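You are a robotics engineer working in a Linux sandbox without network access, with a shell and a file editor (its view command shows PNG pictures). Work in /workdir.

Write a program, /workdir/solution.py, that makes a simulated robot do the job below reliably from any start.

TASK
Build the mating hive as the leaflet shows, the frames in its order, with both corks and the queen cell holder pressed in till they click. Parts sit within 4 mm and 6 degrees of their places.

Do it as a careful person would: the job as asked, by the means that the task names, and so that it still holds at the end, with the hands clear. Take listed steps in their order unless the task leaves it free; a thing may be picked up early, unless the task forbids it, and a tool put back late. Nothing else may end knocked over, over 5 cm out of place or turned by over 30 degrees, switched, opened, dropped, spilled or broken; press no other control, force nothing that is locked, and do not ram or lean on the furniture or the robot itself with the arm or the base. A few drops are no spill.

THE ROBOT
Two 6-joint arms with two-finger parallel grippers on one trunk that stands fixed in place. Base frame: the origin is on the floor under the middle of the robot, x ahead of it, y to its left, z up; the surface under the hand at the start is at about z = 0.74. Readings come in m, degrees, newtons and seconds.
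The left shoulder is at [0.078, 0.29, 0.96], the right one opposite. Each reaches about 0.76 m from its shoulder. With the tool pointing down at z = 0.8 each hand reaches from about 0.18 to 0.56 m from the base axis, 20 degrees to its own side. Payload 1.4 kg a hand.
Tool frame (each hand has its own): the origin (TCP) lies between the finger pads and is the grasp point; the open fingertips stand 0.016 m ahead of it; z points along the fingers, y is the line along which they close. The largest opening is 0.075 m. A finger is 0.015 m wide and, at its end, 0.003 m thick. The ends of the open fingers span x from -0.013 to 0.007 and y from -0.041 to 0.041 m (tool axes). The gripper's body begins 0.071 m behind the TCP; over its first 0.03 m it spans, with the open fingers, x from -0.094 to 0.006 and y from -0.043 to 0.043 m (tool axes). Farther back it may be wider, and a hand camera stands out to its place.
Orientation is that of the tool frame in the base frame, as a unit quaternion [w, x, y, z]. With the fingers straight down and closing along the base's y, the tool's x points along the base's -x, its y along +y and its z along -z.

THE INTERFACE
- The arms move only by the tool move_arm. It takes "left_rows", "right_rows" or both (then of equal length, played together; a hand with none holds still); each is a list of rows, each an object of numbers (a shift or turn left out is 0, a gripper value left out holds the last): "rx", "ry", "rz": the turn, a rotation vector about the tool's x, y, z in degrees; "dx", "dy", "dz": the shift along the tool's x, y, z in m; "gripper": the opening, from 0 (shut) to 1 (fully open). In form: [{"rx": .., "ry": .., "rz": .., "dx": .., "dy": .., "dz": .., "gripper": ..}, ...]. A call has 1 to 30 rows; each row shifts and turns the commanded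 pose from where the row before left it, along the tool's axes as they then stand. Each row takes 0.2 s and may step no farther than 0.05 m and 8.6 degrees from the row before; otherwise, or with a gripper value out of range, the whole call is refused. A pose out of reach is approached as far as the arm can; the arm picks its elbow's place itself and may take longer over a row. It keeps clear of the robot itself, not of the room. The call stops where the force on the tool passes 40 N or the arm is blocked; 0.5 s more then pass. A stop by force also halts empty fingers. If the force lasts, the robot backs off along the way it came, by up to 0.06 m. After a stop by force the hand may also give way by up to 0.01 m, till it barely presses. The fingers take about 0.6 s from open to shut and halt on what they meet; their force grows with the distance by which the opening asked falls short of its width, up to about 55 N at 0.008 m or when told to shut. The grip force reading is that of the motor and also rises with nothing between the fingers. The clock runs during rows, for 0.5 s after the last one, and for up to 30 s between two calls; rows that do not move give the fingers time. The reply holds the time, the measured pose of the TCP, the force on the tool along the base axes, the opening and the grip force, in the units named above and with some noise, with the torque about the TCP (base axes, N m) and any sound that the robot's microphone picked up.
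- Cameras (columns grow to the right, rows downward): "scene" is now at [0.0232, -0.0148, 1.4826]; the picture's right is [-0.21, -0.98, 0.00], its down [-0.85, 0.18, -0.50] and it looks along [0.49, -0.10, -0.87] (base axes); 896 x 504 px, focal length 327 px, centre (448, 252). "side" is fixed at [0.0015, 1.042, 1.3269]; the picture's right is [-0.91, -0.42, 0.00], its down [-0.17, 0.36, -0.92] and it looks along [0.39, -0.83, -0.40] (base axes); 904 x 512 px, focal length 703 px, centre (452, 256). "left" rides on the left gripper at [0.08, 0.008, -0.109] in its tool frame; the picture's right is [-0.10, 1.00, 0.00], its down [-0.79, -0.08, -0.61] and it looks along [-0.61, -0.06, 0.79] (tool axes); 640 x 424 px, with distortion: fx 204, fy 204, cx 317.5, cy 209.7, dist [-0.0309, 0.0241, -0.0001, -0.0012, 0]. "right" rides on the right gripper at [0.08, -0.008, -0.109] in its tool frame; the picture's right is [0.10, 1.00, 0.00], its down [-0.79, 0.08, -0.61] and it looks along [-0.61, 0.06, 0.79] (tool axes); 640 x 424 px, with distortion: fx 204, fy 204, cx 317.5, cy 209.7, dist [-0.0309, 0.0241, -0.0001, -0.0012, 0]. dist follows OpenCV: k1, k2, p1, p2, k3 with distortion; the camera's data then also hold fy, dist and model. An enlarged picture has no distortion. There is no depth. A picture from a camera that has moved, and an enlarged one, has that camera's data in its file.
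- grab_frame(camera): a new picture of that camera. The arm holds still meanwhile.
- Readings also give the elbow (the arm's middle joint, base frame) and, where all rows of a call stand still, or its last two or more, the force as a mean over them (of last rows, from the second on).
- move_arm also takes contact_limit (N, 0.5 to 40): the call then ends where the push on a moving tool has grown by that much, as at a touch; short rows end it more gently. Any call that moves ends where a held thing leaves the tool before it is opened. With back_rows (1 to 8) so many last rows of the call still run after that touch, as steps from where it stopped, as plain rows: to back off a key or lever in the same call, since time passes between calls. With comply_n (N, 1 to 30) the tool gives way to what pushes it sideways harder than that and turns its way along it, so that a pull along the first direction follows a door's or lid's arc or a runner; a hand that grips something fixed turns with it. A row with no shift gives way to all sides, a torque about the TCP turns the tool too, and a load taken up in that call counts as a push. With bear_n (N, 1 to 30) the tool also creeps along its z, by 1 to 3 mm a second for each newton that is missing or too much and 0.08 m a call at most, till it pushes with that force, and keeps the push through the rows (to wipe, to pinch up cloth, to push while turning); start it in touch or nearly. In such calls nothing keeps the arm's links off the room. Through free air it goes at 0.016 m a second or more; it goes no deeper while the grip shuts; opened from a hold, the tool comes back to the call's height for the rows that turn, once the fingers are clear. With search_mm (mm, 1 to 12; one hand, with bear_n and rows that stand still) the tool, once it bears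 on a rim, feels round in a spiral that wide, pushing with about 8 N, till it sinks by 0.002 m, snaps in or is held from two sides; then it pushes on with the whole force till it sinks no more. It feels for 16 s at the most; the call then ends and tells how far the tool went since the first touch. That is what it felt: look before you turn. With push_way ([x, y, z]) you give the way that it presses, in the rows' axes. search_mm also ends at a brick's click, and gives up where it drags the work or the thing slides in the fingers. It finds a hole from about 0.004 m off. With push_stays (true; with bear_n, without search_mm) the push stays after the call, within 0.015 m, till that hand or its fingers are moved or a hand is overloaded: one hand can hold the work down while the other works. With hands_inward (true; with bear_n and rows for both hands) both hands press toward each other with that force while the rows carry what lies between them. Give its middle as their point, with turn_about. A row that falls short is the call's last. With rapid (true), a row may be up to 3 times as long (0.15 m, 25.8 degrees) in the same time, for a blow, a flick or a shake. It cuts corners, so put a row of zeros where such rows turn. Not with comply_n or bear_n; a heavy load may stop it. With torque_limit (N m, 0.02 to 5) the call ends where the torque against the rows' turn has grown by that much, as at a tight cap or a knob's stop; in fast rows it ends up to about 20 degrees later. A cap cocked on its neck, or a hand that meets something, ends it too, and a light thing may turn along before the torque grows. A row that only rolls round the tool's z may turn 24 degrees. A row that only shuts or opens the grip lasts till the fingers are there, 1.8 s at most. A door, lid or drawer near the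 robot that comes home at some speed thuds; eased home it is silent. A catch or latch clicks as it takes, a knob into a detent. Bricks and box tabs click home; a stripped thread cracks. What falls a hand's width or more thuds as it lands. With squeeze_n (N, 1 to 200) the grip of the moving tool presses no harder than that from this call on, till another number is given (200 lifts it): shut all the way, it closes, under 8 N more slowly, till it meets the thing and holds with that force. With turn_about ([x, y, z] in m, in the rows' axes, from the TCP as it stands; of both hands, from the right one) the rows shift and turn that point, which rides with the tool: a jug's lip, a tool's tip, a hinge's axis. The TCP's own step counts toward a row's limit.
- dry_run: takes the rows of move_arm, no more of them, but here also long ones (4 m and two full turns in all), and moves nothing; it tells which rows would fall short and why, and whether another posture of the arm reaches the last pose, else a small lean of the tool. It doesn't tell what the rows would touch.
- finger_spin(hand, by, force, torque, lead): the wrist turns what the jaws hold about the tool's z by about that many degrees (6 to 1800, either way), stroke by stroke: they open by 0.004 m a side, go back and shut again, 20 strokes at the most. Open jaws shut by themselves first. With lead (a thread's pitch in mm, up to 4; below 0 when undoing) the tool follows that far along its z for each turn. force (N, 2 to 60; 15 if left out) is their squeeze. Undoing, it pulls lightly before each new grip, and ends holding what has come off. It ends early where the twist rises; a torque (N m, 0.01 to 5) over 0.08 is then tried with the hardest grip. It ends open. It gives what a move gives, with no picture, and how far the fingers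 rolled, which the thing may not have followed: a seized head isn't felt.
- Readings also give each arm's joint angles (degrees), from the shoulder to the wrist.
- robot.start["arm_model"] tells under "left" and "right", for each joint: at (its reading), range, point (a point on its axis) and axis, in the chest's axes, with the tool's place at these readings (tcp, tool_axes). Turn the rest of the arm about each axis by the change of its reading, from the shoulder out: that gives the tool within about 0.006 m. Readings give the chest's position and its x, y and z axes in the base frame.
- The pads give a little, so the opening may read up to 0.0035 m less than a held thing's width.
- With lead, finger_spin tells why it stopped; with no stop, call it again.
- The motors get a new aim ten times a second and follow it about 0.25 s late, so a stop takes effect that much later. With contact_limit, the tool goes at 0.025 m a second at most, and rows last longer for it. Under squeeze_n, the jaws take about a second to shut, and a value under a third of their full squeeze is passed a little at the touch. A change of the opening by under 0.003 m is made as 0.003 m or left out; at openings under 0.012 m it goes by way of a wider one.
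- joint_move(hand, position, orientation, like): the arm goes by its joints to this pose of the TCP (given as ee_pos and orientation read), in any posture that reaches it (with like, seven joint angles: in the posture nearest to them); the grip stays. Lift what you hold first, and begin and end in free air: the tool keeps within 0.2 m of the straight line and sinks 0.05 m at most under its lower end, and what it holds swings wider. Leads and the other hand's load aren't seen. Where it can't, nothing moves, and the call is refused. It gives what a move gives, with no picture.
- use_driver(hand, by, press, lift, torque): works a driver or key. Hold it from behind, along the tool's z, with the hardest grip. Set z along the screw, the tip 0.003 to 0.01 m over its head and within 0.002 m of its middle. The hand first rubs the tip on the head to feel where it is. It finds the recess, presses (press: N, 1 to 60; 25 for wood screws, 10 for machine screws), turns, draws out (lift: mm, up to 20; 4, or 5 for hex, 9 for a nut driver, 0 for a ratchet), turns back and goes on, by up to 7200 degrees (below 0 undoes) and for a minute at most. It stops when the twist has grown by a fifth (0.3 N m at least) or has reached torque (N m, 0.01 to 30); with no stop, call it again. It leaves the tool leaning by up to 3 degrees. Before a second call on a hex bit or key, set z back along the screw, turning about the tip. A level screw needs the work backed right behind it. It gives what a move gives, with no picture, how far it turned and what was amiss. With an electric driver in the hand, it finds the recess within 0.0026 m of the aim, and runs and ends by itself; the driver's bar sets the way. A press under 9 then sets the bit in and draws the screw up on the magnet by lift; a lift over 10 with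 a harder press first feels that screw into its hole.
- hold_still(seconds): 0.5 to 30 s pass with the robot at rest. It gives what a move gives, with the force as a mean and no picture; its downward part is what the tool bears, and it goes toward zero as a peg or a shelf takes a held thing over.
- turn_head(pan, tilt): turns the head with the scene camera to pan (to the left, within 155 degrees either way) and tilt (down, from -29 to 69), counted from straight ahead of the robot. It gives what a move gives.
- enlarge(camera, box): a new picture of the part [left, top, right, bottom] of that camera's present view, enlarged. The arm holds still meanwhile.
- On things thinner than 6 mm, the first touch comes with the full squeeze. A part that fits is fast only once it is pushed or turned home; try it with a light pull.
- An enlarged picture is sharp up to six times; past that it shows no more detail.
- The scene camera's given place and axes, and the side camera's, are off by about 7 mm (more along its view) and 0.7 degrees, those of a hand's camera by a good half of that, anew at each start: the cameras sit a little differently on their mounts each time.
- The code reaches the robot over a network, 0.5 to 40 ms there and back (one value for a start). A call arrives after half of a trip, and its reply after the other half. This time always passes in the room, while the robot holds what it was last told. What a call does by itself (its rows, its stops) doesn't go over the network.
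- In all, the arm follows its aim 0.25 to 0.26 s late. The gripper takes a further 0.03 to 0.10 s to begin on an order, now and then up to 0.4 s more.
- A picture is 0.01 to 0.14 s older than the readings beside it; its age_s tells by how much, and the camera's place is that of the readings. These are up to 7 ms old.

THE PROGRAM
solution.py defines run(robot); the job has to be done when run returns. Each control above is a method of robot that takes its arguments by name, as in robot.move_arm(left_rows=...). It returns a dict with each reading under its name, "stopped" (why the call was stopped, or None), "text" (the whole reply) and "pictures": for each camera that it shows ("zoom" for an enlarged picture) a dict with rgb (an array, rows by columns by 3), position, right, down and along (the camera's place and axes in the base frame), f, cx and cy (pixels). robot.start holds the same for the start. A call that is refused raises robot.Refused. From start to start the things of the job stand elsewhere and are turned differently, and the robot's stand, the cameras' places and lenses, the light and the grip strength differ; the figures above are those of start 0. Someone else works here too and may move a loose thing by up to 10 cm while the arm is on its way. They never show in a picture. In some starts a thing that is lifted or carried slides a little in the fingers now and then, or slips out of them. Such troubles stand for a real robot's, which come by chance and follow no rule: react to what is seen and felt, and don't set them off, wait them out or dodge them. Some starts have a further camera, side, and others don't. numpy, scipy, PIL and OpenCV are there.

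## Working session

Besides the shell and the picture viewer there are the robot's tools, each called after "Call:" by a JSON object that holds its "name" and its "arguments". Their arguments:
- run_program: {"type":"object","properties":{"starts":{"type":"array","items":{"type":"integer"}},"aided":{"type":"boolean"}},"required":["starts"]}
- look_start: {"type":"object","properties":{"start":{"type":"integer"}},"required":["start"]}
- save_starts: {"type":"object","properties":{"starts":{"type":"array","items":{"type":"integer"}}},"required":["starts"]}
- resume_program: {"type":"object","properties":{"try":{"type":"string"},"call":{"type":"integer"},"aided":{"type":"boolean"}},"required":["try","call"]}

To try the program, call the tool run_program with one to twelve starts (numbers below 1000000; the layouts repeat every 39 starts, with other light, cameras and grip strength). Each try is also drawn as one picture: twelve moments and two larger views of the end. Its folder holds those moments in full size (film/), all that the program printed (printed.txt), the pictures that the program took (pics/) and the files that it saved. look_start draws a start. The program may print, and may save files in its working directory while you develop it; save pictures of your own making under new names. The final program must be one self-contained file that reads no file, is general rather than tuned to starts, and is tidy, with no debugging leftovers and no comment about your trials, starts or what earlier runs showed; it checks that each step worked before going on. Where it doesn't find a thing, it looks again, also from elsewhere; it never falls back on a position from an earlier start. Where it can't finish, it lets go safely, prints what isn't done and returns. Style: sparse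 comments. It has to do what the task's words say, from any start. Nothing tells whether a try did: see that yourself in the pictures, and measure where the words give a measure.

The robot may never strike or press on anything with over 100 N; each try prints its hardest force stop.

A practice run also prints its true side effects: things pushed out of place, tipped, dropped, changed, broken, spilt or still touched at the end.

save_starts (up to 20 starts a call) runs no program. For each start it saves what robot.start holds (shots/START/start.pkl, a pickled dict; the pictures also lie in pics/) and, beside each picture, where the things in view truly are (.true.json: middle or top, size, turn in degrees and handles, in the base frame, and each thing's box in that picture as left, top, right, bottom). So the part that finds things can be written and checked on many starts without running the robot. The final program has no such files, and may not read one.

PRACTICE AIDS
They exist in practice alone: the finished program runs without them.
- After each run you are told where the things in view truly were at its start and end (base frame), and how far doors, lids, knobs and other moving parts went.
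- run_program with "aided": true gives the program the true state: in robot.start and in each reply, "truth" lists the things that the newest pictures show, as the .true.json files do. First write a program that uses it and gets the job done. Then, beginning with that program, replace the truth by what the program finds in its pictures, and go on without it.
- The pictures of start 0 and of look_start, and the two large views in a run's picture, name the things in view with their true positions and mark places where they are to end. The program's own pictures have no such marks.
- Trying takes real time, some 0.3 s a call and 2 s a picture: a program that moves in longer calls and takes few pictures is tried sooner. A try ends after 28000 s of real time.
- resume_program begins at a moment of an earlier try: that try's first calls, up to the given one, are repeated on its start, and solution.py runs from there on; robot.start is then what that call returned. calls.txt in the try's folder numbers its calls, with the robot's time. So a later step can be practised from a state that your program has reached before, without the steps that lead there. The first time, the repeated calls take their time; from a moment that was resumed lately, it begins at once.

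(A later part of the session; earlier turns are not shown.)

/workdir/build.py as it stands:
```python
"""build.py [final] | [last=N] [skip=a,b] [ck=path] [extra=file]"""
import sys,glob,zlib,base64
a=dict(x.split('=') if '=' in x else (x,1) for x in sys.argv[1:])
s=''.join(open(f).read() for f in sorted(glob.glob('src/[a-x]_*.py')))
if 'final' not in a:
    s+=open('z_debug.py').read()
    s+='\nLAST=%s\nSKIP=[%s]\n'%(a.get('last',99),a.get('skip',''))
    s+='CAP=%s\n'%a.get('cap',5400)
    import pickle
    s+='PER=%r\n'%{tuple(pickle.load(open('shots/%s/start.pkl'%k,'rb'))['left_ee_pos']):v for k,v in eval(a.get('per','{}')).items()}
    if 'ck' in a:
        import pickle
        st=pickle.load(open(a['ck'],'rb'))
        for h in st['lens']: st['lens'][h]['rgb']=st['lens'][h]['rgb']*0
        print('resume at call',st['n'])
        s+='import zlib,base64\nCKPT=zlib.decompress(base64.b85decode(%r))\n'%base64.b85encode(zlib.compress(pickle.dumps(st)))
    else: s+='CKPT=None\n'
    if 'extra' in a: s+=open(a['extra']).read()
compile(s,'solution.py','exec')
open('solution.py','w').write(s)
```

```bash
cd /workdir && for d in runs/01[0-5]_*; do echo -n "$(basename $d) $(grep -E 'END real' $d/log.txt | cut -c1-22) | "; done
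```

```text
010_start3  | 011_start0  | 011_start1  | 011_start8  | 012_start0  | 012_start1  | 012_start8 1113 END real 4010s | 013_start10  | 013_start11  | 013_start12  | 013_start13  | 013_start14  | 013_start15  | 013_start16  | 013_start17  | 013_start18  | 013_start19  | 014_start0  771 END real 2671s [( | 014_start15   54 END real 193s [(' | 014_start17   56 END real 180s [(' | 014_start18  329 END real 978s [(' | 014_start2   83 END real 220s [(' | 014_start3  476 END real 1562s [( | 014_start5   57 END real 206s [(' | 014_start6   55 END real 201s [(' | 014_start8   57 END real 197s [(' | 014_start9  452 END real 1542s [( | 015_start0  343 END real 1399s [( | 015_start1 1164 END real 4143s [( | 015_start10 1112 END real 4528s [( | 015_start14  883 END real 2826s [( | 015_start16  857 END real 2814s [( | 015_start18 1321 END real 5225s [( | 015_start2  877 END real 2834s [( | 015_start3  908 END real 3256s [( | 015_start4  741 END real 2543s [( | 015_start5  915 END real 3231s [( | 015_start6 1121 END real 4072s [( | 015_start9  684 END real 2444s [( | # NOTES (dev)
```

```bash
cd /workdir && python3 build.py cap=4500
```

```text
(no output)
```

Call:
{"name": "run_program", "arguments": {"starts": [0,1,5,7,8,9,10,11,12,13,14,18], "aided": true}}

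```text
start 0: the program ran to its end; ended at 2279 s after 936 calls; force stops 0; side effects: none; picture: runs/016_start0/film.png
truly, at the start (base frame, m): side wall middle [0.623, 0.151, 0.794], turned -88.0 degrees; side wall middle [0.671, 0.153, 0.794], turned -88.0 degrees; entrance wall middle [0.571, 0.088, 0.794], turned -88.0 degrees; entrance slide middle [0.391, -0.379, 0.744], turned -140.0 degrees; vent wall middle [0.567, 0.212, 0.794], turned -88.0 degrees; vent slide middle [0.316, -0.211, 0.744], turned -149.0 degrees; frame feeder middle [0.402, 0.154, 0.792], turned -92.0 degrees; honey frame middle [0.406, 0.262, 0.792], turned -92.0 degrees; dark comb frame middle [0.399, 0.082, 0.792], turned -92.0 degrees; dark comb frame middle [0.408, 0.334, 0.792], turned -92.0 degrees; dark comb frame middle [0.403, 0.19, 0.792], turned -92.0 degrees; honey frame middle [0.4, 0.118, 0.792], turned -92.0 degrees; wax sheet frame middle [0.407, 0.298, 0.792], turned -92.0 degrees; dummy board middle [0.404, 0.226, 0.792], turned -92.0 degrees; crown board middle [0.387, -0.598, 0.753], turned 98.0 degrees; hive roof middle [0.572, -0.547, 0.776], turned -90.0 degrees
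truly, at the end (base frame, m): side wall middle [0.598, -0.142, 0.81], turned -90.0 degrees; side wall middle [0.483, -0.14, 0.81], turned -90.0 degrees; entrance wall middle [0.539, -0.269, 0.81], turned 0.0 degrees; entrance slide middle [0.391, -0.379, 0.744], turned -140.0 degrees; vent wall middle [0.54, -0.02, 0.81], turned 0.0 degrees; vent slide middle [0.531, 0.04, 0.751], turned -157.0 degrees; frame feeder middle [0.402, 0.154, 0.792], turned -92.0 degrees; honey frame middle [0.406, 0.262, 0.792], turned -92.0 degrees; dark comb frame middle [0.399, 0.082, 0.792], turned -92.0 degrees; dark comb frame middle [0.408, 0.334, 0.792], turned -92.0 degrees; dark comb frame middle [0.403, 0.19, 0.792], turned -92.0 degrees; honey frame middle [0.4, 0.118, 0.792], turned -92.0 degrees; wax sheet frame middle [0.407, 0.298, 0.792], turned -92.0 degrees; dummy board middle [0.404, 0.226, 0.792], turned -92.0 degrees; crown board middle [0.387, -0.598, 0.753], turned 98.0 degrees; hive roof middle [0.572, -0.547, 0.776], turned -90.0 degrees
SKIPPED vent slide
FAILED TimeoutError()

start 1: the program ran to its end; ended at 954 s after 346 calls; force stops 0; side effects: none; picture: runs/016_start1/film.png
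truly, at the start (base frame, m): side wall middle [0.465, 0.095, 0.794], turned -89.0 degrees; side wall middle [0.513, 0.096, 0.794], turned -89.0 degrees; entrance wall middle [0.413, 0.032, 0.794], turned -89.0 degrees; entrance slide middle [0.215, -0.097, 0.744], turned -80.0 degrees; vent wall middle [0.411, 0.156, 0.794], turned -89.0 degrees; vent slide middle [0.33, -0.117, 0.751], turned 43.0 degrees; frame feeder middle [0.286, 0.299, 0.78], turned -80.0 degrees; honey frame middle [0.29, 0.176, 0.792], turned -90.0 degrees; dark comb frame middle [0.29, -0.004, 0.792], turned -90.0 degrees; dark comb frame middle [0.29, 0.248, 0.792], turned -90.0 degrees; dark comb frame middle [0.29, 0.104, 0.792], turned -90.0 degrees; honey frame middle [0.29, 0.032, 0.792], turned -90.0 degrees; wax sheet frame middle [0.29, 0.212, 0.792], turned -90.0 degrees; dummy board middle [0.29, 0.14, 0.792], turned -90.0 degrees; crown board middle [0.252, -0.548, 0.753], turned -81.0 degrees; hive roof middle [0.534, -0.577, 0.776], turned -30.0 degrees
truly, at the end (base frame, m): side wall middle [0.384, -0.192, 0.81], turned -90.0 degrees; side wall middle [0.497, -0.191, 0.81], turned -90.0 degrees; entrance wall middle [0.412, 0.032, 0.794], turned -89.0 degrees; entrance slide middle [0.215, -0.097, 0.744], turned -80.0 degrees; vent wall middle [0.44, -0.061, 0.81], turned 180.0 degrees; vent slide middle [0.33, -0.117, 0.751], turned 43.0 degrees; frame feeder middle [0.286, 0.299, 0.78], turned -80.0 degrees; honey frame middle [0.29, 0.176, 0.792], turned -90.0 degrees; dark comb frame middle [0.29, -0.004, 0.792], turned -90.0 degrees; dark comb frame middle [0.29, 0.248, 0.792], turned -90.0 degrees; dark comb frame middle [0.29, 0.104, 0.792], turned -90.0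 degrees; honey frame middle [0.29, 0.032, 0.792], turned -90.0 degrees; wax sheet frame middle [0.29, 0.212, 0.792], turned -90.0 degrees; dummy board middle [0.29, 0.14, 0.792], turned -90.0 degrees; crown board middle [0.252, -0.548, 0.753], turned -81.0 degrees; hive roof middle [0.534, -0.577, 0.776], turned -30.0 degrees
FAILED Snag(Snag('the vent wall is not to be seen'))

start 5: the program ran to its end; ended at 1955 s after 834 calls; force stops 0; side effects: none; picture: runs/016_start5/film.png
truly, at the start (base frame, m): side wall middle [0.563, 0.022, 0.794], turned -85.0 degrees; side wall middle [0.61, 0.026, 0.794], turned -85.0 degrees; entrance wall middle [0.514, -0.045, 0.794], turned -85.0 degrees; entrance slide middle [0.366, -0.405, 0.744], turned 178.0 degrees; vent wall middle [0.504, 0.079, 0.794], turned -85.0 degrees; vent slide middle [0.268, -0.361, 0.744], turned -78.0 degrees; frame feeder middle [0.243, -0.043, 0.78], turned -9.0 degrees; honey frame middle [0.348, 0.129, 0.792], turned -87.0 degrees; dark comb frame middle [0.358, -0.051, 0.792], turned -87.0 degrees; dark comb frame middle [0.344, 0.2, 0.792], turned -87.0 degrees; dark comb frame middle [0.352, 0.057, 0.792], turned -87.0 degrees; honey frame middle [0.356, -0.015, 0.792], turned -87.0 degrees; wax sheet frame middle [0.346, 0.164, 0.792], turned -87.0 degrees; dummy board middle [0.35, 0.093, 0.792], turned -87.0 degrees; crown board middle [0.384, -0.614, 0.753], turned -80.0 degrees; hive roof middle [0.649, -0.726, 0.776], turned 48.0 degrees
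truly, at the end (base frame, m): side wall middle [0.547, -0.29, 0.81], turned -90.0 degrees; side wall middle [0.433, -0.29, 0.81], turned -90.0 degrees; entrance wall middle [0.491, -0.419, 0.81], turned 0.0 degrees; entrance slide middle [0.49, -0.432, 0.794], turned 0.0 degrees; vent wall middle [0.49, -0.162, 0.81], turned 180.0 degrees; vent slide middle [0.491, -0.149, 0.794], turned 180.0 degrees; frame feeder middle [0.491, -0.192, 0.816], turned -90.0 degrees; honey frame middle [0.49, -0.331, 0.816], turned -90.0 degrees; dark comb frame middle [0.491, -0.248, 0.816], turned -90.0 degrees; dark comb frame middle [0.49, -0.304, 0.816], turned 90.0 degrees; dark comb frame middle [0.489, -0.275, 0.816], turned -90.0 degrees; honey frame middle [0.491, -0.22, 0.816], turned -90.0 degrees; wax sheet frame middle [0.491, -0.36, 0.816], turned -91.0 degrees; dummy board middle [0.49, -0.387, 0.816], turned -90.0 degrees; crown board middle [0.491, -0.291, 0.869], turned -90.0 degrees; hive roof middle [0.489, -0.292, 0.894], turned 90.0 degrees

start 7: the program ran to its end; ended at 2271 s after 989 calls; force stops 0; side effects: hive cell is still touched; picture: runs/016_start7/film.png
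truly, at the start (base frame, m): side wall middle [0.568, 0.146, 0.794], turned -95.0 degrees; side wall middle [0.615, 0.142, 0.794], turned -95.0 degrees; entrance wall middle [0.509, 0.089, 0.794], turned -95.0 degrees; entrance slide middle [0.406, -0.085, 0.755], turned -103.0 degrees; vent wall middle [0.519, 0.212, 0.794], turned -95.0 degrees; vent slide middle [0.648, -0.137, 0.744], turned -80.0 degrees; frame feeder middle [0.317, 0.096, 0.792], turned -88.0 degrees; honey frame middle [0.314, 0.204, 0.792], turned -88.0 degrees; dark comb frame middle [0.319, 0.025, 0.792], turned -88.0 degrees; dark comb frame middle [0.312, 0.276, 0.792], turned -88.0 degrees; dark comb frame middle [0.316, 0.132, 0.792], turned -88.0 degrees; honey frame middle [0.318, 0.06, 0.792], turned -88.0 degrees; wax sheet frame middle [0.313, 0.24, 0.792], turned -88.0 degrees; dummy board middle [0.315, 0.168, 0.792], turned -88.0 degrees; crown board middle [0.343, -0.492, 0.753], turned -94.0 degrees; hive roof middle [0.557, -0.518, 0.776], turned -95.0 degrees
truly, at the end (base frame, m): side wall middle [0.548, -0.139, 0.81], turned -90.0 degrees; side wall middle [0.433, -0.139, 0.81], turned -90.0 degrees; entrance wall middle [0.491, -0.268, 0.81], turned 0.0 degrees; entrance slide middle [0.491, -0.281, 0.794], turned 0.0 degrees; vent wall middle [0.49, -0.011, 0.81], turned 180.0 degrees; vent slide middle [0.491, 0.002, 0.794], turned 180.0 degrees; frame feeder middle [0.49, -0.041, 0.816], turned -90.0 degrees; honey frame middle [0.49, -0.181, 0.816], turned -90.0 degrees; dark comb frame middle [0.49, -0.096, 0.816], turned -90.0 degrees; dark comb frame middle [0.491, -0.153, 0.816], turned 89.0 degrees; dark comb frame middle [0.492, -0.124, 0.816],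 turned -90.0 degrees; honey frame middle [0.491, -0.069, 0.816], turned -90.0 degrees; wax sheet frame middle [0.491, -0.208, 0.816], turned -90.0 degrees; dummy board middle [0.491, -0.237, 0.816], turned -90.0 degrees; crown board middle [0.49, -0.14, 0.869], turned -90.0 degrees; hive roof middle [0.557, -0.518, 0.776], turned -95.0 degrees
FAILED TimeoutError()

start 8: the program ran to its end; ended at 2284 s after 936 calls; force stops 5, the hardest at 45 N; side effects: none; picture: runs/016_start8/film.png
truly, at the start (base frame, m): side wall middle [0.501, 0.172, 0.794], turned -82.0 degrees; side wall middle [0.548, 0.179, 0.794], turned -82.0 degrees; entrance wall middle [0.457, 0.102, 0.794], turned -82.0 degrees; entrance slide middle [0.212, -0.118, 0.744], turned -175.0 degrees; vent wall middle [0.439, 0.225, 0.794], turned -82.0 degrees; vent slide middle [0.567, -0.167, 0.744], turned 68.0 degrees; frame feeder middle [0.243, -0.007, 0.78], turned -89.0 degrees; honey frame middle [0.251, 0.245, 0.792], turned -89.0 degrees; dark comb frame middle [0.253, 0.065, 0.792], turned -89.0 degrees; dark comb frame middle [0.25, 0.317, 0.792], turned -89.0 degrees; dark comb frame middle [0.252, 0.173, 0.792], turned -89.0 degrees; honey frame middle [0.253, 0.101, 0.792], turned -89.0 degrees; wax sheet frame middle [0.25, 0.281, 0.792], turned -89.0 degrees; dummy board middle [0.251, 0.209, 0.792], turned -89.0 degrees; crown board middle [0.286, -0.506, 0.753], turned -76.0 degrees; hive roof middle [0.506, -0.492, 0.776], turned -78.0 degrees
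truly, at the end (base frame, m): side wall middle [0.49, -0.143, 0.81], turned -91.0 degrees; side wall middle [0.376, -0.139, 0.81], turned -91.0 degrees; entrance wall middle [0.43, -0.269, 0.81], turned -1.0 degrees; entrance slide middle [0.429, -0.282, 0.795], turned -1.0 degrees; vent wall middle [0.435, -0.012, 0.81], turned 179.0 degrees; vent slide middle [0.436, 0.001, 0.794], turned 179.0 degrees; frame feeder middle [0.436, -0.043, 0.816], turned -91.0 degrees; honey frame middle [0.432, -0.183, 0.816], turned 88.0 degrees; dark comb frame middle [0.435, -0.099, 0.816], turned -91.0 degrees; dark comb frame middle [0.434, -0.155, 0.816], turned -91.0 degrees; dark comb frame middle [0.434, -0.126, 0.816], turned -91.0 degrees; honey frame middle [0.436, -0.07, 0.816], turned -92.0 degrees; wax sheet frame middle [0.433, -0.211, 0.816], turned -91.0 degrees; dummy board middle [0.432, -0.239, 0.816], turned 89.0 degrees; crown board middle [0.434, -0.14, 0.869], turned -91.0 degrees; hive roof middle [0.506, -0.492, 0.776], turned -78.0 degrees
FAILED TimeoutError()

start 9: the program ran to its end; ended at 2158 s after 874 calls; force stops 0; side effects: none; picture: runs/016_start9/film.png
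truly, at the start (base frame, m): side wall middle [0.627, 0.099, 0.794], turned -81.0 degrees; side wall middle [0.674, 0.106, 0.794], turned -81.0 degrees; entrance wall middle [0.583, 0.029, 0.794], turned -81.0 degrees; entrance slide middle [0.385, -0.355, 0.744], turned 115.0 degrees; vent wall middle [0.564, 0.152, 0.794], turned -81.0 degrees; vent slide middle [0.345, -0.017, 0.744], turned -148.0 degrees; frame feeder middle [0.451, 0.076, 0.792], turned -90.0 degrees; honey frame middle [0.451, 0.184, 0.792], turned -90.0 degrees; dark comb frame middle [0.452, 0.004, 0.792], turned -90.0 degrees; dark comb frame middle [0.451, 0.256, 0.792], turned -90.0 degrees; dark comb frame middle [0.451, 0.112, 0.792], turned -90.0 degrees; honey frame middle [0.451, 0.04, 0.792], turned -90.0 degrees; wax sheet frame middle [0.451, 0.22, 0.792], turned -90.0 degrees; dummy board middle [0.451, 0.148, 0.792], turned -90.0 degrees; crown board middle [0.49, -0.553, 0.753], turned -76.0 degrees; hive roof middle [0.697, -0.564, 0.776], turned -86.0 degrees
truly, at the end (base frame, m): side wall middle [0.616, -0.181, 0.81], turned -87.0 degrees; side wall middle [0.502, -0.187, 0.81], turned -87.0 degrees; entrance wall middle [0.566, -0.311, 0.81], turned 3.0 degrees; entrance slide middle [0.567, -0.324, 0.795], turned 3.0 degrees; vent wall middle [0.553, -0.054, 0.81], turned -177.0 degrees; vent slide middle [0.552, -0.041, 0.794], turned -177.0 degrees; frame feeder middle [0.553, -0.086, 0.816], turned -87.0 degrees; honey frame middle [0.563, -0.225, 0.816], turned -87.0 degrees; dark comb frame middle [0.558, -0.141, 0.816], turned -87.0 degrees; dark comb frame middle [0.561, -0.197, 0.816], turned 93.0 degrees; dark comb frame middle [0.56, -0.17, 0.816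], turned -87.0 degrees; honey frame middle [0.557, -0.114, 0.816], turned -87.0 degrees; wax sheet frame middle [0.563, -0.253, 0.816], turned 93.0 degrees; dummy board middle [0.566, -0.281, 0.816], turned -87.0 degrees; crown board middle [0.56, -0.183, 0.869], turned -87.0 degrees; hive roof middle [0.697, -0.564, 0.776], turned -86.0 degrees
FAILED TimeoutError()

start 10: the program ran to its end; ended at 2147 s after 911 calls; force stops 0; side effects: none; picture: runs/016_start10/film.png
truly, at the start (base frame, m): side wall middle [0.543, 0.112, 0.794], turned -79.0 degrees; side wall middle [0.59, 0.122, 0.794], turned -79.0 degrees; entrance wall middle [0.503, 0.041, 0.794], turned -79.0 degrees; entrance slide middle [0.407, -0.37, 0.744], turned 2.0 degrees; vent wall middle [0.478, 0.162, 0.794], turned -79.0 degrees; vent slide middle [0.408, -0.188, 0.747], turned 136.0 degrees; frame feeder middle [0.527, 0.286, 0.78], turned 84.0 degrees; honey frame middle [0.361, 0.192, 0.792], turned -91.0 degrees; dark comb frame middle [0.358, 0.012, 0.792], turned -91.0 degrees; dark comb frame middle [0.362, 0.264, 0.792], turned -91.0 degrees; dark comb frame middle [0.36, 0.12, 0.792], turned -91.0 degrees; honey frame middle [0.358, 0.048, 0.792], turned -91.0 degrees; wax sheet frame middle [0.362, 0.228, 0.792], turned -91.0 degrees; dummy board middle [0.36, 0.156, 0.792], turned -91.0 degrees; crown board middle [0.357, -0.577, 0.753], turned -92.0 degrees; hive roof middle [0.538, -0.575, 0.776], turned -90.0 degrees
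truly, at the end (base frame, m): side wall middle [0.599, -0.189, 0.81], turned -90.0 degrees; side wall middle [0.485, -0.189, 0.81], turned -90.0 degrees; entrance wall middle [0.541, -0.319, 0.81], turned 0.0 degrees; entrance slide middle [0.541, -0.332, 0.795], turned 0.0 degrees; vent wall middle [0.541, -0.062, 0.81], turned 180.0 degrees; vent slide middle [0.542, -0.049, 0.794], turned 180.0 degrees; frame feeder middle [0.543, -0.09, 0.816], turned -90.0 degrees; honey frame middle [0.541, -0.231, 0.816], turned -90.0 degrees; dark comb frame middle [0.542, -0.147, 0.816], turned -90.0 degrees; dark comb frame middle [0.541, -0.203, 0.816], turned -90.0 degrees; dark comb frame middle [0.541, -0.175, 0.816], turned -90.0 degrees; honey frame middle [0.543, -0.118, 0.816], turned -90.0 degrees; wax sheet frame middle [0.541, -0.259, 0.816], turned 90.0 degrees; dummy board middle [0.542, -0.287, 0.816], turned -90.0 degrees; crown board middle [0.542, -0.189, 0.869], turned -90.0 degrees; hive roof middle [0.536, -0.572, 0.776], turned -91.0 degrees
FAILED TimeoutError()

start 11: the program ran to its end; ended at 2258 s after 914 calls; force stops 0; side effects: none; picture: runs/016_start11/film.png
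truly, at the start (base frame, m): side wall middle [0.495, 0.241, 0.794], turned -92.0 degrees; side wall middle [0.543, 0.239, 0.794], turned -92.0 degrees; entrance wall middle [0.439, 0.181, 0.794], turned -92.0 degrees; entrance slide middle [0.278, 0.035, 0.751], turned -101.0 degrees; vent wall middle [0.443, 0.304, 0.794], turned -92.0 degrees; vent slide middle [0.286, -0.24, 0.744], turned 93.0 degrees; frame feeder middle [0.191, 0.212, 0.78], turned 2.0 degrees; honey frame middle [0.303, 0.287, 0.792], turned -94.0 degrees; dark comb frame middle [0.29, 0.107, 0.792], turned -94.0 degrees; dark comb frame middle [0.309, 0.359, 0.792], turned -94.0 degrees; dark comb frame middle [0.298, 0.215, 0.792], turned -94.0 degrees; honey frame middle [0.293, 0.143, 0.792], turned -94.0 degrees; wax sheet frame middle [0.306, 0.323, 0.792], turned -94.0 degrees; dummy board middle [0.301, 0.251, 0.792], turned -94.0 degrees; crown board middle [0.291, -0.453, 0.753], turned -73.0 degrees; hive roof middle [0.506, -0.448, 0.776], turned 86.0 degrees
truly, at the end (base frame, m): side wall middle [0.5, -0.091, 0.81], turned -90.0 degrees; side wall middle [0.385, -0.091, 0.81], turned -90.0 degrees; entrance wall middle [0.442, -0.219, 0.81], turned 0.0 degrees; entrance slide middle [0.442, -0.232, 0.795], turned 0.0 degrees; vent wall middle [0.443, 0.038, 0.81], turned 180.0 degrees; vent slide middle [0.443, 0.051, 0.794], turned 180.0 degrees; frame feeder middle [0.443, 0.006, 0.816], turned -90.0 degrees; honey frame middle [0.442, -0.133, 0.816], turned 90.0 degrees; dark comb frame middle [0.442, -0.05, 0.816], turned -90.0 degrees; dark comb frame middle [0.443, -0.105, 0.816], turned -90.0 degrees; dark comb frame middle [0.444, -0.077, 0.816], turned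 -90.0 degrees; honey frame middle [0.443, -0.022, 0.816], turned -90.0 degrees; wax sheet frame middle [0.443, -0.161, 0.816], turned 90.0 degrees; dummy board middle [0.444, -0.189, 0.816], turned 90.0 degrees; crown board middle [0.443, -0.091, 0.869], turned -90.0 degrees; hive roof middle [0.506, -0.448, 0.776], turned 86.0 degrees
FAILED TimeoutError()

start 12: the program ran to its end; ended at 706 s after 216 calls; force stops 0; side effects: none; picture: runs/016_start12/film.png
truly, at the start (base frame, m): side wall middle [0.472, 0.15, 0.794], turned -89.0 degrees; side wall middle [0.52, 0.151, 0.794], turned -89.0 degrees; entrance wall middle [0.419, 0.087, 0.794], turned -89.0 degrees; entrance slide middle [0.336, -0.102, 0.744], turned -142.0 degrees; vent wall middle [0.417, 0.211, 0.794], turned -89.0 degrees; vent slide middle [0.201, -0.231, 0.744], turned 168.0 degrees; frame feeder middle [0.576, 0.243, 0.78], turned 0.0 degrees; honey frame middle [0.299, 0.244, 0.792], turned -88.0 degrees; dark comb frame middle [0.306, 0.064, 0.792], turned -88.0 degrees; dark comb frame middle [0.297, 0.316, 0.792], turned -88.0 degrees; dark comb frame middle [0.302, 0.172, 0.792], turned -88.0 degrees; honey frame middle [0.305, 0.1, 0.792], turned -88.0 degrees; wax sheet frame middle [0.298, 0.28, 0.792], turned -88.0 degrees; dummy board middle [0.301, 0.208, 0.792], turned -88.0 degrees; crown board middle [0.288, -0.42, 0.753], turned -89.0 degrees; hive roof middle [0.464, -0.478, 0.776], turned -88.0 degrees
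truly, at the end (base frame, m): side wall middle [0.472, 0.15, 0.794], turned -89.0 degrees; side wall middle [0.52, 0.151, 0.794], turned -89.0 degrees; entrance wall middle [0.419, 0.087, 0.794], turned -89.0 degrees; entrance slide middle [0.336, -0.102, 0.744], turned -142.0 degrees; vent wall middle [0.417, 0.211, 0.794], turned -89.0 degrees; vent slide middle [0.201, -0.231, 0.744], turned 168.0 degrees; frame feeder middle [0.576, 0.243, 0.78], turned 0.0 degrees; honey frame middle [0.302, 0.263, 0.792], turned -87.0 degrees; dark comb frame middle [0.312, 0.08, 0.792], turned -87.0 degrees; dark comb frame middle [0.298, 0.339, 0.792], turned -87.0 degrees; dark comb frame middle [0.305, 0.184, 0.792], turned -87.0 degrees; honey frame middle [0.31, 0.115, 0.792], turned -86.0 degrees; wax sheet frame middle [0.3, 0.299, 0.792], turned -87.0 degrees; dummy board middle [0.303, 0.232, 0.796], turned -86.0 degrees; crown board middle [0.288, -0.42, 0.753], turned -89.0 degrees; hive roof middle [0.464, -0.478, 0.776], turned -88.0 degrees
FAILED Snag(Snag('no clear way for the left arm'))

start 13: the program ran to its end; ended at 1730 s after 741 calls; force stops 0; side effects: none; picture: runs/016_start13/film.png
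truly, at the start (base frame, m): side wall middle [0.486, 0.096, 0.794], turned -96.0 degrees; side wall middle [0.533, 0.091, 0.794], turned -96.0 degrees; entrance wall middle [0.426, 0.039, 0.794], turned -96.0 degrees; entrance slide middle [0.332, -0.248, 0.751], turned -86.0 degrees; vent wall middle [0.438, 0.163, 0.794], turned -96.0 degrees; vent slide middle [0.213, -0.338, 0.744], turned 159.0 degrees; frame feeder middle [0.302, 0.072, 0.792], turned -92.0 degrees; honey frame middle [0.306, 0.18, 0.792], turned -92.0 degrees; dark comb frame middle [0.298, 0.0, 0.792], turned -92.0 degrees; dark comb frame middle [0.309, 0.252, 0.792], turned -92.0 degrees; dark comb frame middle [0.303, 0.108, 0.792], turned -92.0 degrees; honey frame middle [0.3, 0.036, 0.792], turned -92.0 degrees; wax sheet frame middle [0.308, 0.216, 0.792], turned -92.0 degrees; dummy board middle [0.305, 0.144, 0.792], turned -92.0 degrees; crown board middle [0.25, -0.593, 0.753], turned -91.0 degrees; hive roof middle [0.461, -0.607, 0.776], turned -90.0 degrees
truly, at the end (base frame, m): side wall middle [0.388, -0.238, 0.81], turned -90.0 degrees; side wall middle [0.502, -0.239, 0.81], turned -90.0 degrees; entrance wall middle [0.444, -0.368, 0.81], turned 0.0 degrees; entrance slide middle [0.444, -0.382, 0.795], turned 0.0 degrees; vent wall middle [0.444, -0.111, 0.81], turned -180.0 degrees; vent slide middle [0.445, -0.098, 0.794], turned -180.0 degrees; frame feeder middle [0.445, -0.14, 0.816], turned -90.0 degrees; honey frame middle [0.446, -0.28, 0.816], turned -90.0 degrees; dark comb frame middle [0.444, -0.197, 0.816], turned -90.0 degrees; dark comb frame middle [0.445, -0.253, 0.816], turned -90.0 degrees; dark comb frame middle [0.445, -0.225, 0.816],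 turned -90.0 degrees; honey frame middle [0.444, -0.168, 0.816], turned -90.0 degrees; wax sheet frame middle [0.444, -0.308, 0.816], turned 90.0 degrees; dummy board middle [0.446, -0.337, 0.816], turned -90.0 degrees; crown board middle [0.446, -0.24, 0.869], turned -90.0 degrees; hive roof middle [0.444, -0.24, 0.894], turned 89.0 degrees

start 14: the program ran to its end; ended at 2401 s after 817 calls; force stops 0; side effects: hive dark is still touched; picture: runs/016_start14/film.png
truly, at the start (base frame, m): side wall middle [0.551, 0.107, 0.794], turned -77.0 degrees; side wall middle [0.597, 0.117, 0.794], turned -77.0 degrees; entrance wall middle [0.512, 0.034, 0.794], turned -77.0 degrees; entrance slide middle [0.39, -0.33, 0.744], turned -143.0 degrees; vent wall middle [0.485, 0.155, 0.794], turned -77.0 degrees; vent slide middle [0.263, -0.239, 0.744], turned -25.0 degrees; frame feeder middle [0.287, 0.307, 0.78], turned -83.0 degrees; honey frame middle [0.317, 0.174, 0.792], turned -87.0 degrees; dark comb frame middle [0.327, -0.006, 0.792], turned -87.0 degrees; dark comb frame middle [0.313, 0.246, 0.792], turned -87.0 degrees; dark comb frame middle [0.321, 0.102, 0.792], turned -87.0 degrees; honey frame middle [0.325, 0.03, 0.792], turned -87.0 degrees; wax sheet frame middle [0.315, 0.21, 0.792], turned -87.0 degrees; dummy board middle [0.319, 0.138, 0.792], turned -87.0 degrees; crown board middle [0.347, -0.549, 0.753], turned -75.0 degrees; hive roof middle [0.61, -0.565, 0.776], turned -69.0 degrees
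truly, at the end (base frame, m): side wall middle [0.548, -0.191, 0.81], turned -90.0 degrees; side wall middle [0.433, -0.192, 0.81], turned -90.0 degrees; entrance wall middle [0.489, -0.318, 0.81], turned 0.0 degrees; entrance slide middle [0.489, -0.331, 0.794], turned 0.0 degrees; vent wall middle [0.49, -0.062, 0.81], turned 180.0 degrees; vent slide middle [0.489, -0.049, 0.795], turned 180.0 degrees; frame feeder middle [0.466, -0.427, 0.79], turned 152.0 degrees; honey frame middle [0.317, 0.174, 0.792], turned -87.0 degrees; dark comb frame middle [0.489, -0.149, 0.816], turned -90.0 degrees; dark comb frame middle [0.313, 0.246, 0.792], turned -87.0 degrees; dark comb frame middle [0.492, -0.173, 0.96], turned -90.0 degrees; honey frame middle [0.49, -0.122, 0.816], turned -90.0 degrees; wax sheet frame middle [0.315, 0.21, 0.792], turned -87.0 degrees; dummy board middle [0.319, 0.138, 0.792], turned -87.0 degrees; crown board middle [0.347, -0.549, 0.753], turned -75.0 degrees; hive roof middle [0.61, -0.565, 0.776], turned -69.0 degrees
SKIPPED feeder
FAILED TimeoutError()

start 18: the program ran to its end; ended at 2116 s after 833 calls; force stops 0; side effects: none; picture: runs/016_start18/film.png
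truly, at the start (base frame, m): side wall middle [0.449, 0.207, 0.794], turned -101.0 degrees; side wall middle [0.496, 0.198, 0.794], turned -101.0 degrees; entrance wall middle [0.385, 0.156, 0.794], turned -101.0 degrees; entrance slide middle [0.234, -0.283, 0.744], turned 70.0 degrees; vent wall middle [0.408, 0.278, 0.794], turned -101.0 degrees; vent slide middle [0.257, -0.118, 0.747], turned -54.0 degrees; frame feeder middle [0.34, 0.369, 0.78], turned 91.0 degrees; honey frame middle [0.259, 0.232, 0.792], turned -88.0 degrees; dark comb frame middle [0.266, 0.052, 0.792], turned -88.0 degrees; dark comb frame middle [0.256, 0.304, 0.792], turned -88.0 degrees; dark comb frame middle [0.262, 0.16, 0.792], turned -88.0 degrees; honey frame middle [0.265, 0.088, 0.792], turned -88.0 degrees; wax sheet frame middle [0.257, 0.268, 0.792], turned -88.0 degrees; dummy board middle [0.26, 0.196, 0.792], turned -88.0 degrees; crown board middle [0.312, -0.481, 0.753], turned 91.0 degrees; hive roof middle [0.502, -0.508, 0.776], turned -82.0 degrees
truly, at the end (base frame, m): side wall middle [0.383, -0.141, 0.81], turned 91.0 degrees; side wall middle [0.497, -0.141, 0.81], turned 91.0 degrees; entrance wall middle [0.441, -0.269, 0.81], turned 1.0 degrees; entrance slide middle [0.442, -0.283, 0.795], turned 1.0 degrees; vent wall middle [0.439, -0.013, 0.81], turned -179.0 degrees; vent slide middle [0.439, 0.001, 0.795], turned -179.0 degrees; frame feeder middle [0.44, -0.044, 0.816], turned 90.0 degrees; honey frame middle [0.441, -0.183, 0.816], turned -90.0 degrees; dark comb frame middle [0.44, -0.099, 0.816], turned -90.0 degrees; dark comb frame middle [0.441, -0.154, 0.816], turned -90.0 degrees; dark comb frame middle [0.441, -0.127, 0.816],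 turned -90.0 degrees; honey frame middle [0.439, -0.072, 0.816], turned -90.0 degrees; wax sheet frame middle [0.413, 0.043, 0.78], turned -88.0 degrees; dummy board middle [0.26, 0.196, 0.792], turned -88.0 degrees; crown board middle [0.312, -0.481, 0.753], turned 91.0 degrees; hive roof middle [0.502, -0.508, 0.776], turned -82.0 degrees
FAILED TimeoutError()
```

```bash
cd /workdir; for s in 0 1 5 7 8 9 10 11 12 13 14 18; do echo "== $s: $(grep STEP runs/016_start$s/log.txt | awk '{printf "%s:%s ",$3,$(NF-2)}')"; done; for s in 5 7 9 10 11 13; do echo "== $s"; grep -E 'SNAG|DEBUGERR|STOPPED|TEXT' runs/016_start$s/log.txt | cut -c1-140; done
```

```text
== 0: 0:223s 1:462s 2:568s 3:1077s 4:1303s 5:4466s 
== 1: 0:338s 1:491s 2:630s 
== 5: 0:328s 1:445s 2:538s 3:646s 4:867s 5:1110s 6:1421s 7:1558s 8:1714s 9:1835s 10:1969s 11:2244s 12:2390s 13:2537s 14:2663s 15:2816s 16:3012s 17:3173s 18:3566s 
== 7: 0:372s 1:494s 2:1485s 3:1635s 4:1932s 5:2143s 6:2363s 7:2503s 8:2610s 9:2733s 10:2858s 11:3091s 12:3315s 13:3569s 14:3687s 15:3814s 16:3985s 17:4171s 
== 8: 0:678s 1:827s 2:1008s 3:1242s 4:1504s 5:1736s 6:2006s 7:2359s 8:2482s 9:2606s 10:2744s 11:2989s 12:3232s 13:3449s 14:3709s 15:3846s 16:4372s 
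== 9: 0:376s 1:486s 2:690s 3:966s 4:1201s 5:1388s 6:1829s 7:1942s 8:2062s 9:2209s 10:2375s 11:2601s 12:2870s 13:3135s 14:3240s 15:3721s 16:3902s 17:4106s 
== 10: 0:547s 1:736s 2:847s 3:1185s 4:1433s 5:1650s 6:2056s 7:2329s 8:2482s 9:2626s 10:2743s 11:3000s 12:3225s 13:3466s 14:3602s 15:3730s 16:3937s 17:4141s 18:4435s 
== 11: 0:543s 1:673s 2:1271s 3:1431s 4:1668s 5:1889s 6:2131s 7:2295s 8:2454s 9:2563s 10:2677s 11:2804s 12:3105s 13:3321s 14:3576s 15:3712s 16:3925s 17:4198s 
== 12: 0:1003s 
== 13: 0:323s 1:419s 2:526s 3:637s 4:888s 5:1091s 6:1309s 7:1417s 8:1541s 9:1669s 10:1785s 11:2029s 12:2298s 13:2570s 14:2690s 15:2823s 16:2980s 17:3124s 18:3325s 
== 14: 0:373s 1:490s 2:582s 3:800s 4:1065s 5:1242s 6:1613s 7:3652s 8:4089s 9:4437s 
== 18: 0:595s 1:1098s 2:1889s 3:2050s 4:2703s 5:2908s 6:3272s 7:3385s 8:3518s 9:3641s 10:3757s 11:4022s 12:4358s 
== 5
== 7
 137 SNAG the side wall does not sit at its place ['run', 'step', 'advance', 'insert', 'confirm']
 176 SNAG the side wall does not sit at its place ['run', 'step', 'advance', 'insert', 'confirm']
 214 SNAG the side wall does not sit at its place ['run', 'step', 'advance', 'insert', 'confirm']
 252 SNAG the side wall does not sit at its place ['run', 'step', 'advance', 'insert', 'confirm']
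 290 SNAG the side wall does not sit at its place ['run', 'step', 'advance', 'insert', 'confirm']
 327 SNAG the side wall does not sit at its place ['run', 'step', 'advance', 'insert', 'confirm']
== 9
 697 SNAG the crown board does not go in ['<module>', 'run', 'step', 'advance', 'insert']
== 10
  41 SNAG the fingers have no sound hold of the holder ['prepare', 'sort_out', '<genexpr>', 'free', 'fetch']
  67 SNAG the fingers have no sound hold of the holder ['prepare', 'sort_out', '<genexpr>', 'free', 'fetch']
  92 SNAG the fingers do not get round the holder ['sort_out', '<genexpr>', 'free', 'fetch', 'close_on']
 136 STOPPED stopped in row 5 (right hand): the held thing left the tool; the commanded pose is now the measured one
 136 SNAG stopped in row 5 (right hand): the held thing left the tool; the commanded pose is now the measured one ['step', 'advance', 'pick'
 906 STOPPED stopped in row 5 (right hand): the held thing left the tool; the commanded pose is now the measured one
 906 SNAG stopped in row 5 (right hand): the held thing left the tool; the commanded pose is now the measured one ['step', 'advance', 'pick'
== 11
  44 SNAG the fingers do not get round the vent slide ['sort_out', '<genexpr>', 'free', 'fetch', 'close_on']
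 175 SNAG the side wall has slid in the fingers ['step', 'advance', 'insert', 'see', 'see_load']
 200 SNAG the side wall does not go in ['<module>', 'run', 'step', 'advance', 'insert']
 224 SNAG the side wall does not go in ['<module>', 'run', 'step', 'advance', 'insert']
 234 SNAG the side wall has slid in the fingers ['step', 'advance', 'insert', 'see', 'see_load']
 576 STOPPED stopped in row 10 (left hand): the held thing left the tool; the commanded pose is now the measured one
 576 SNAG stopped in row 10 (left hand): the held thing left the tool; the commanded pose is now the measured one ['step', 'advance', 'pick'
 802 SNAG the cork is not where it was ['advance', 'pick', 'take', 'close_on', 'see_part']
== 13
 724 SNAG the roof has slid in the fingers ['step', 'advance', 'insert', 'see', 'see_load']
```

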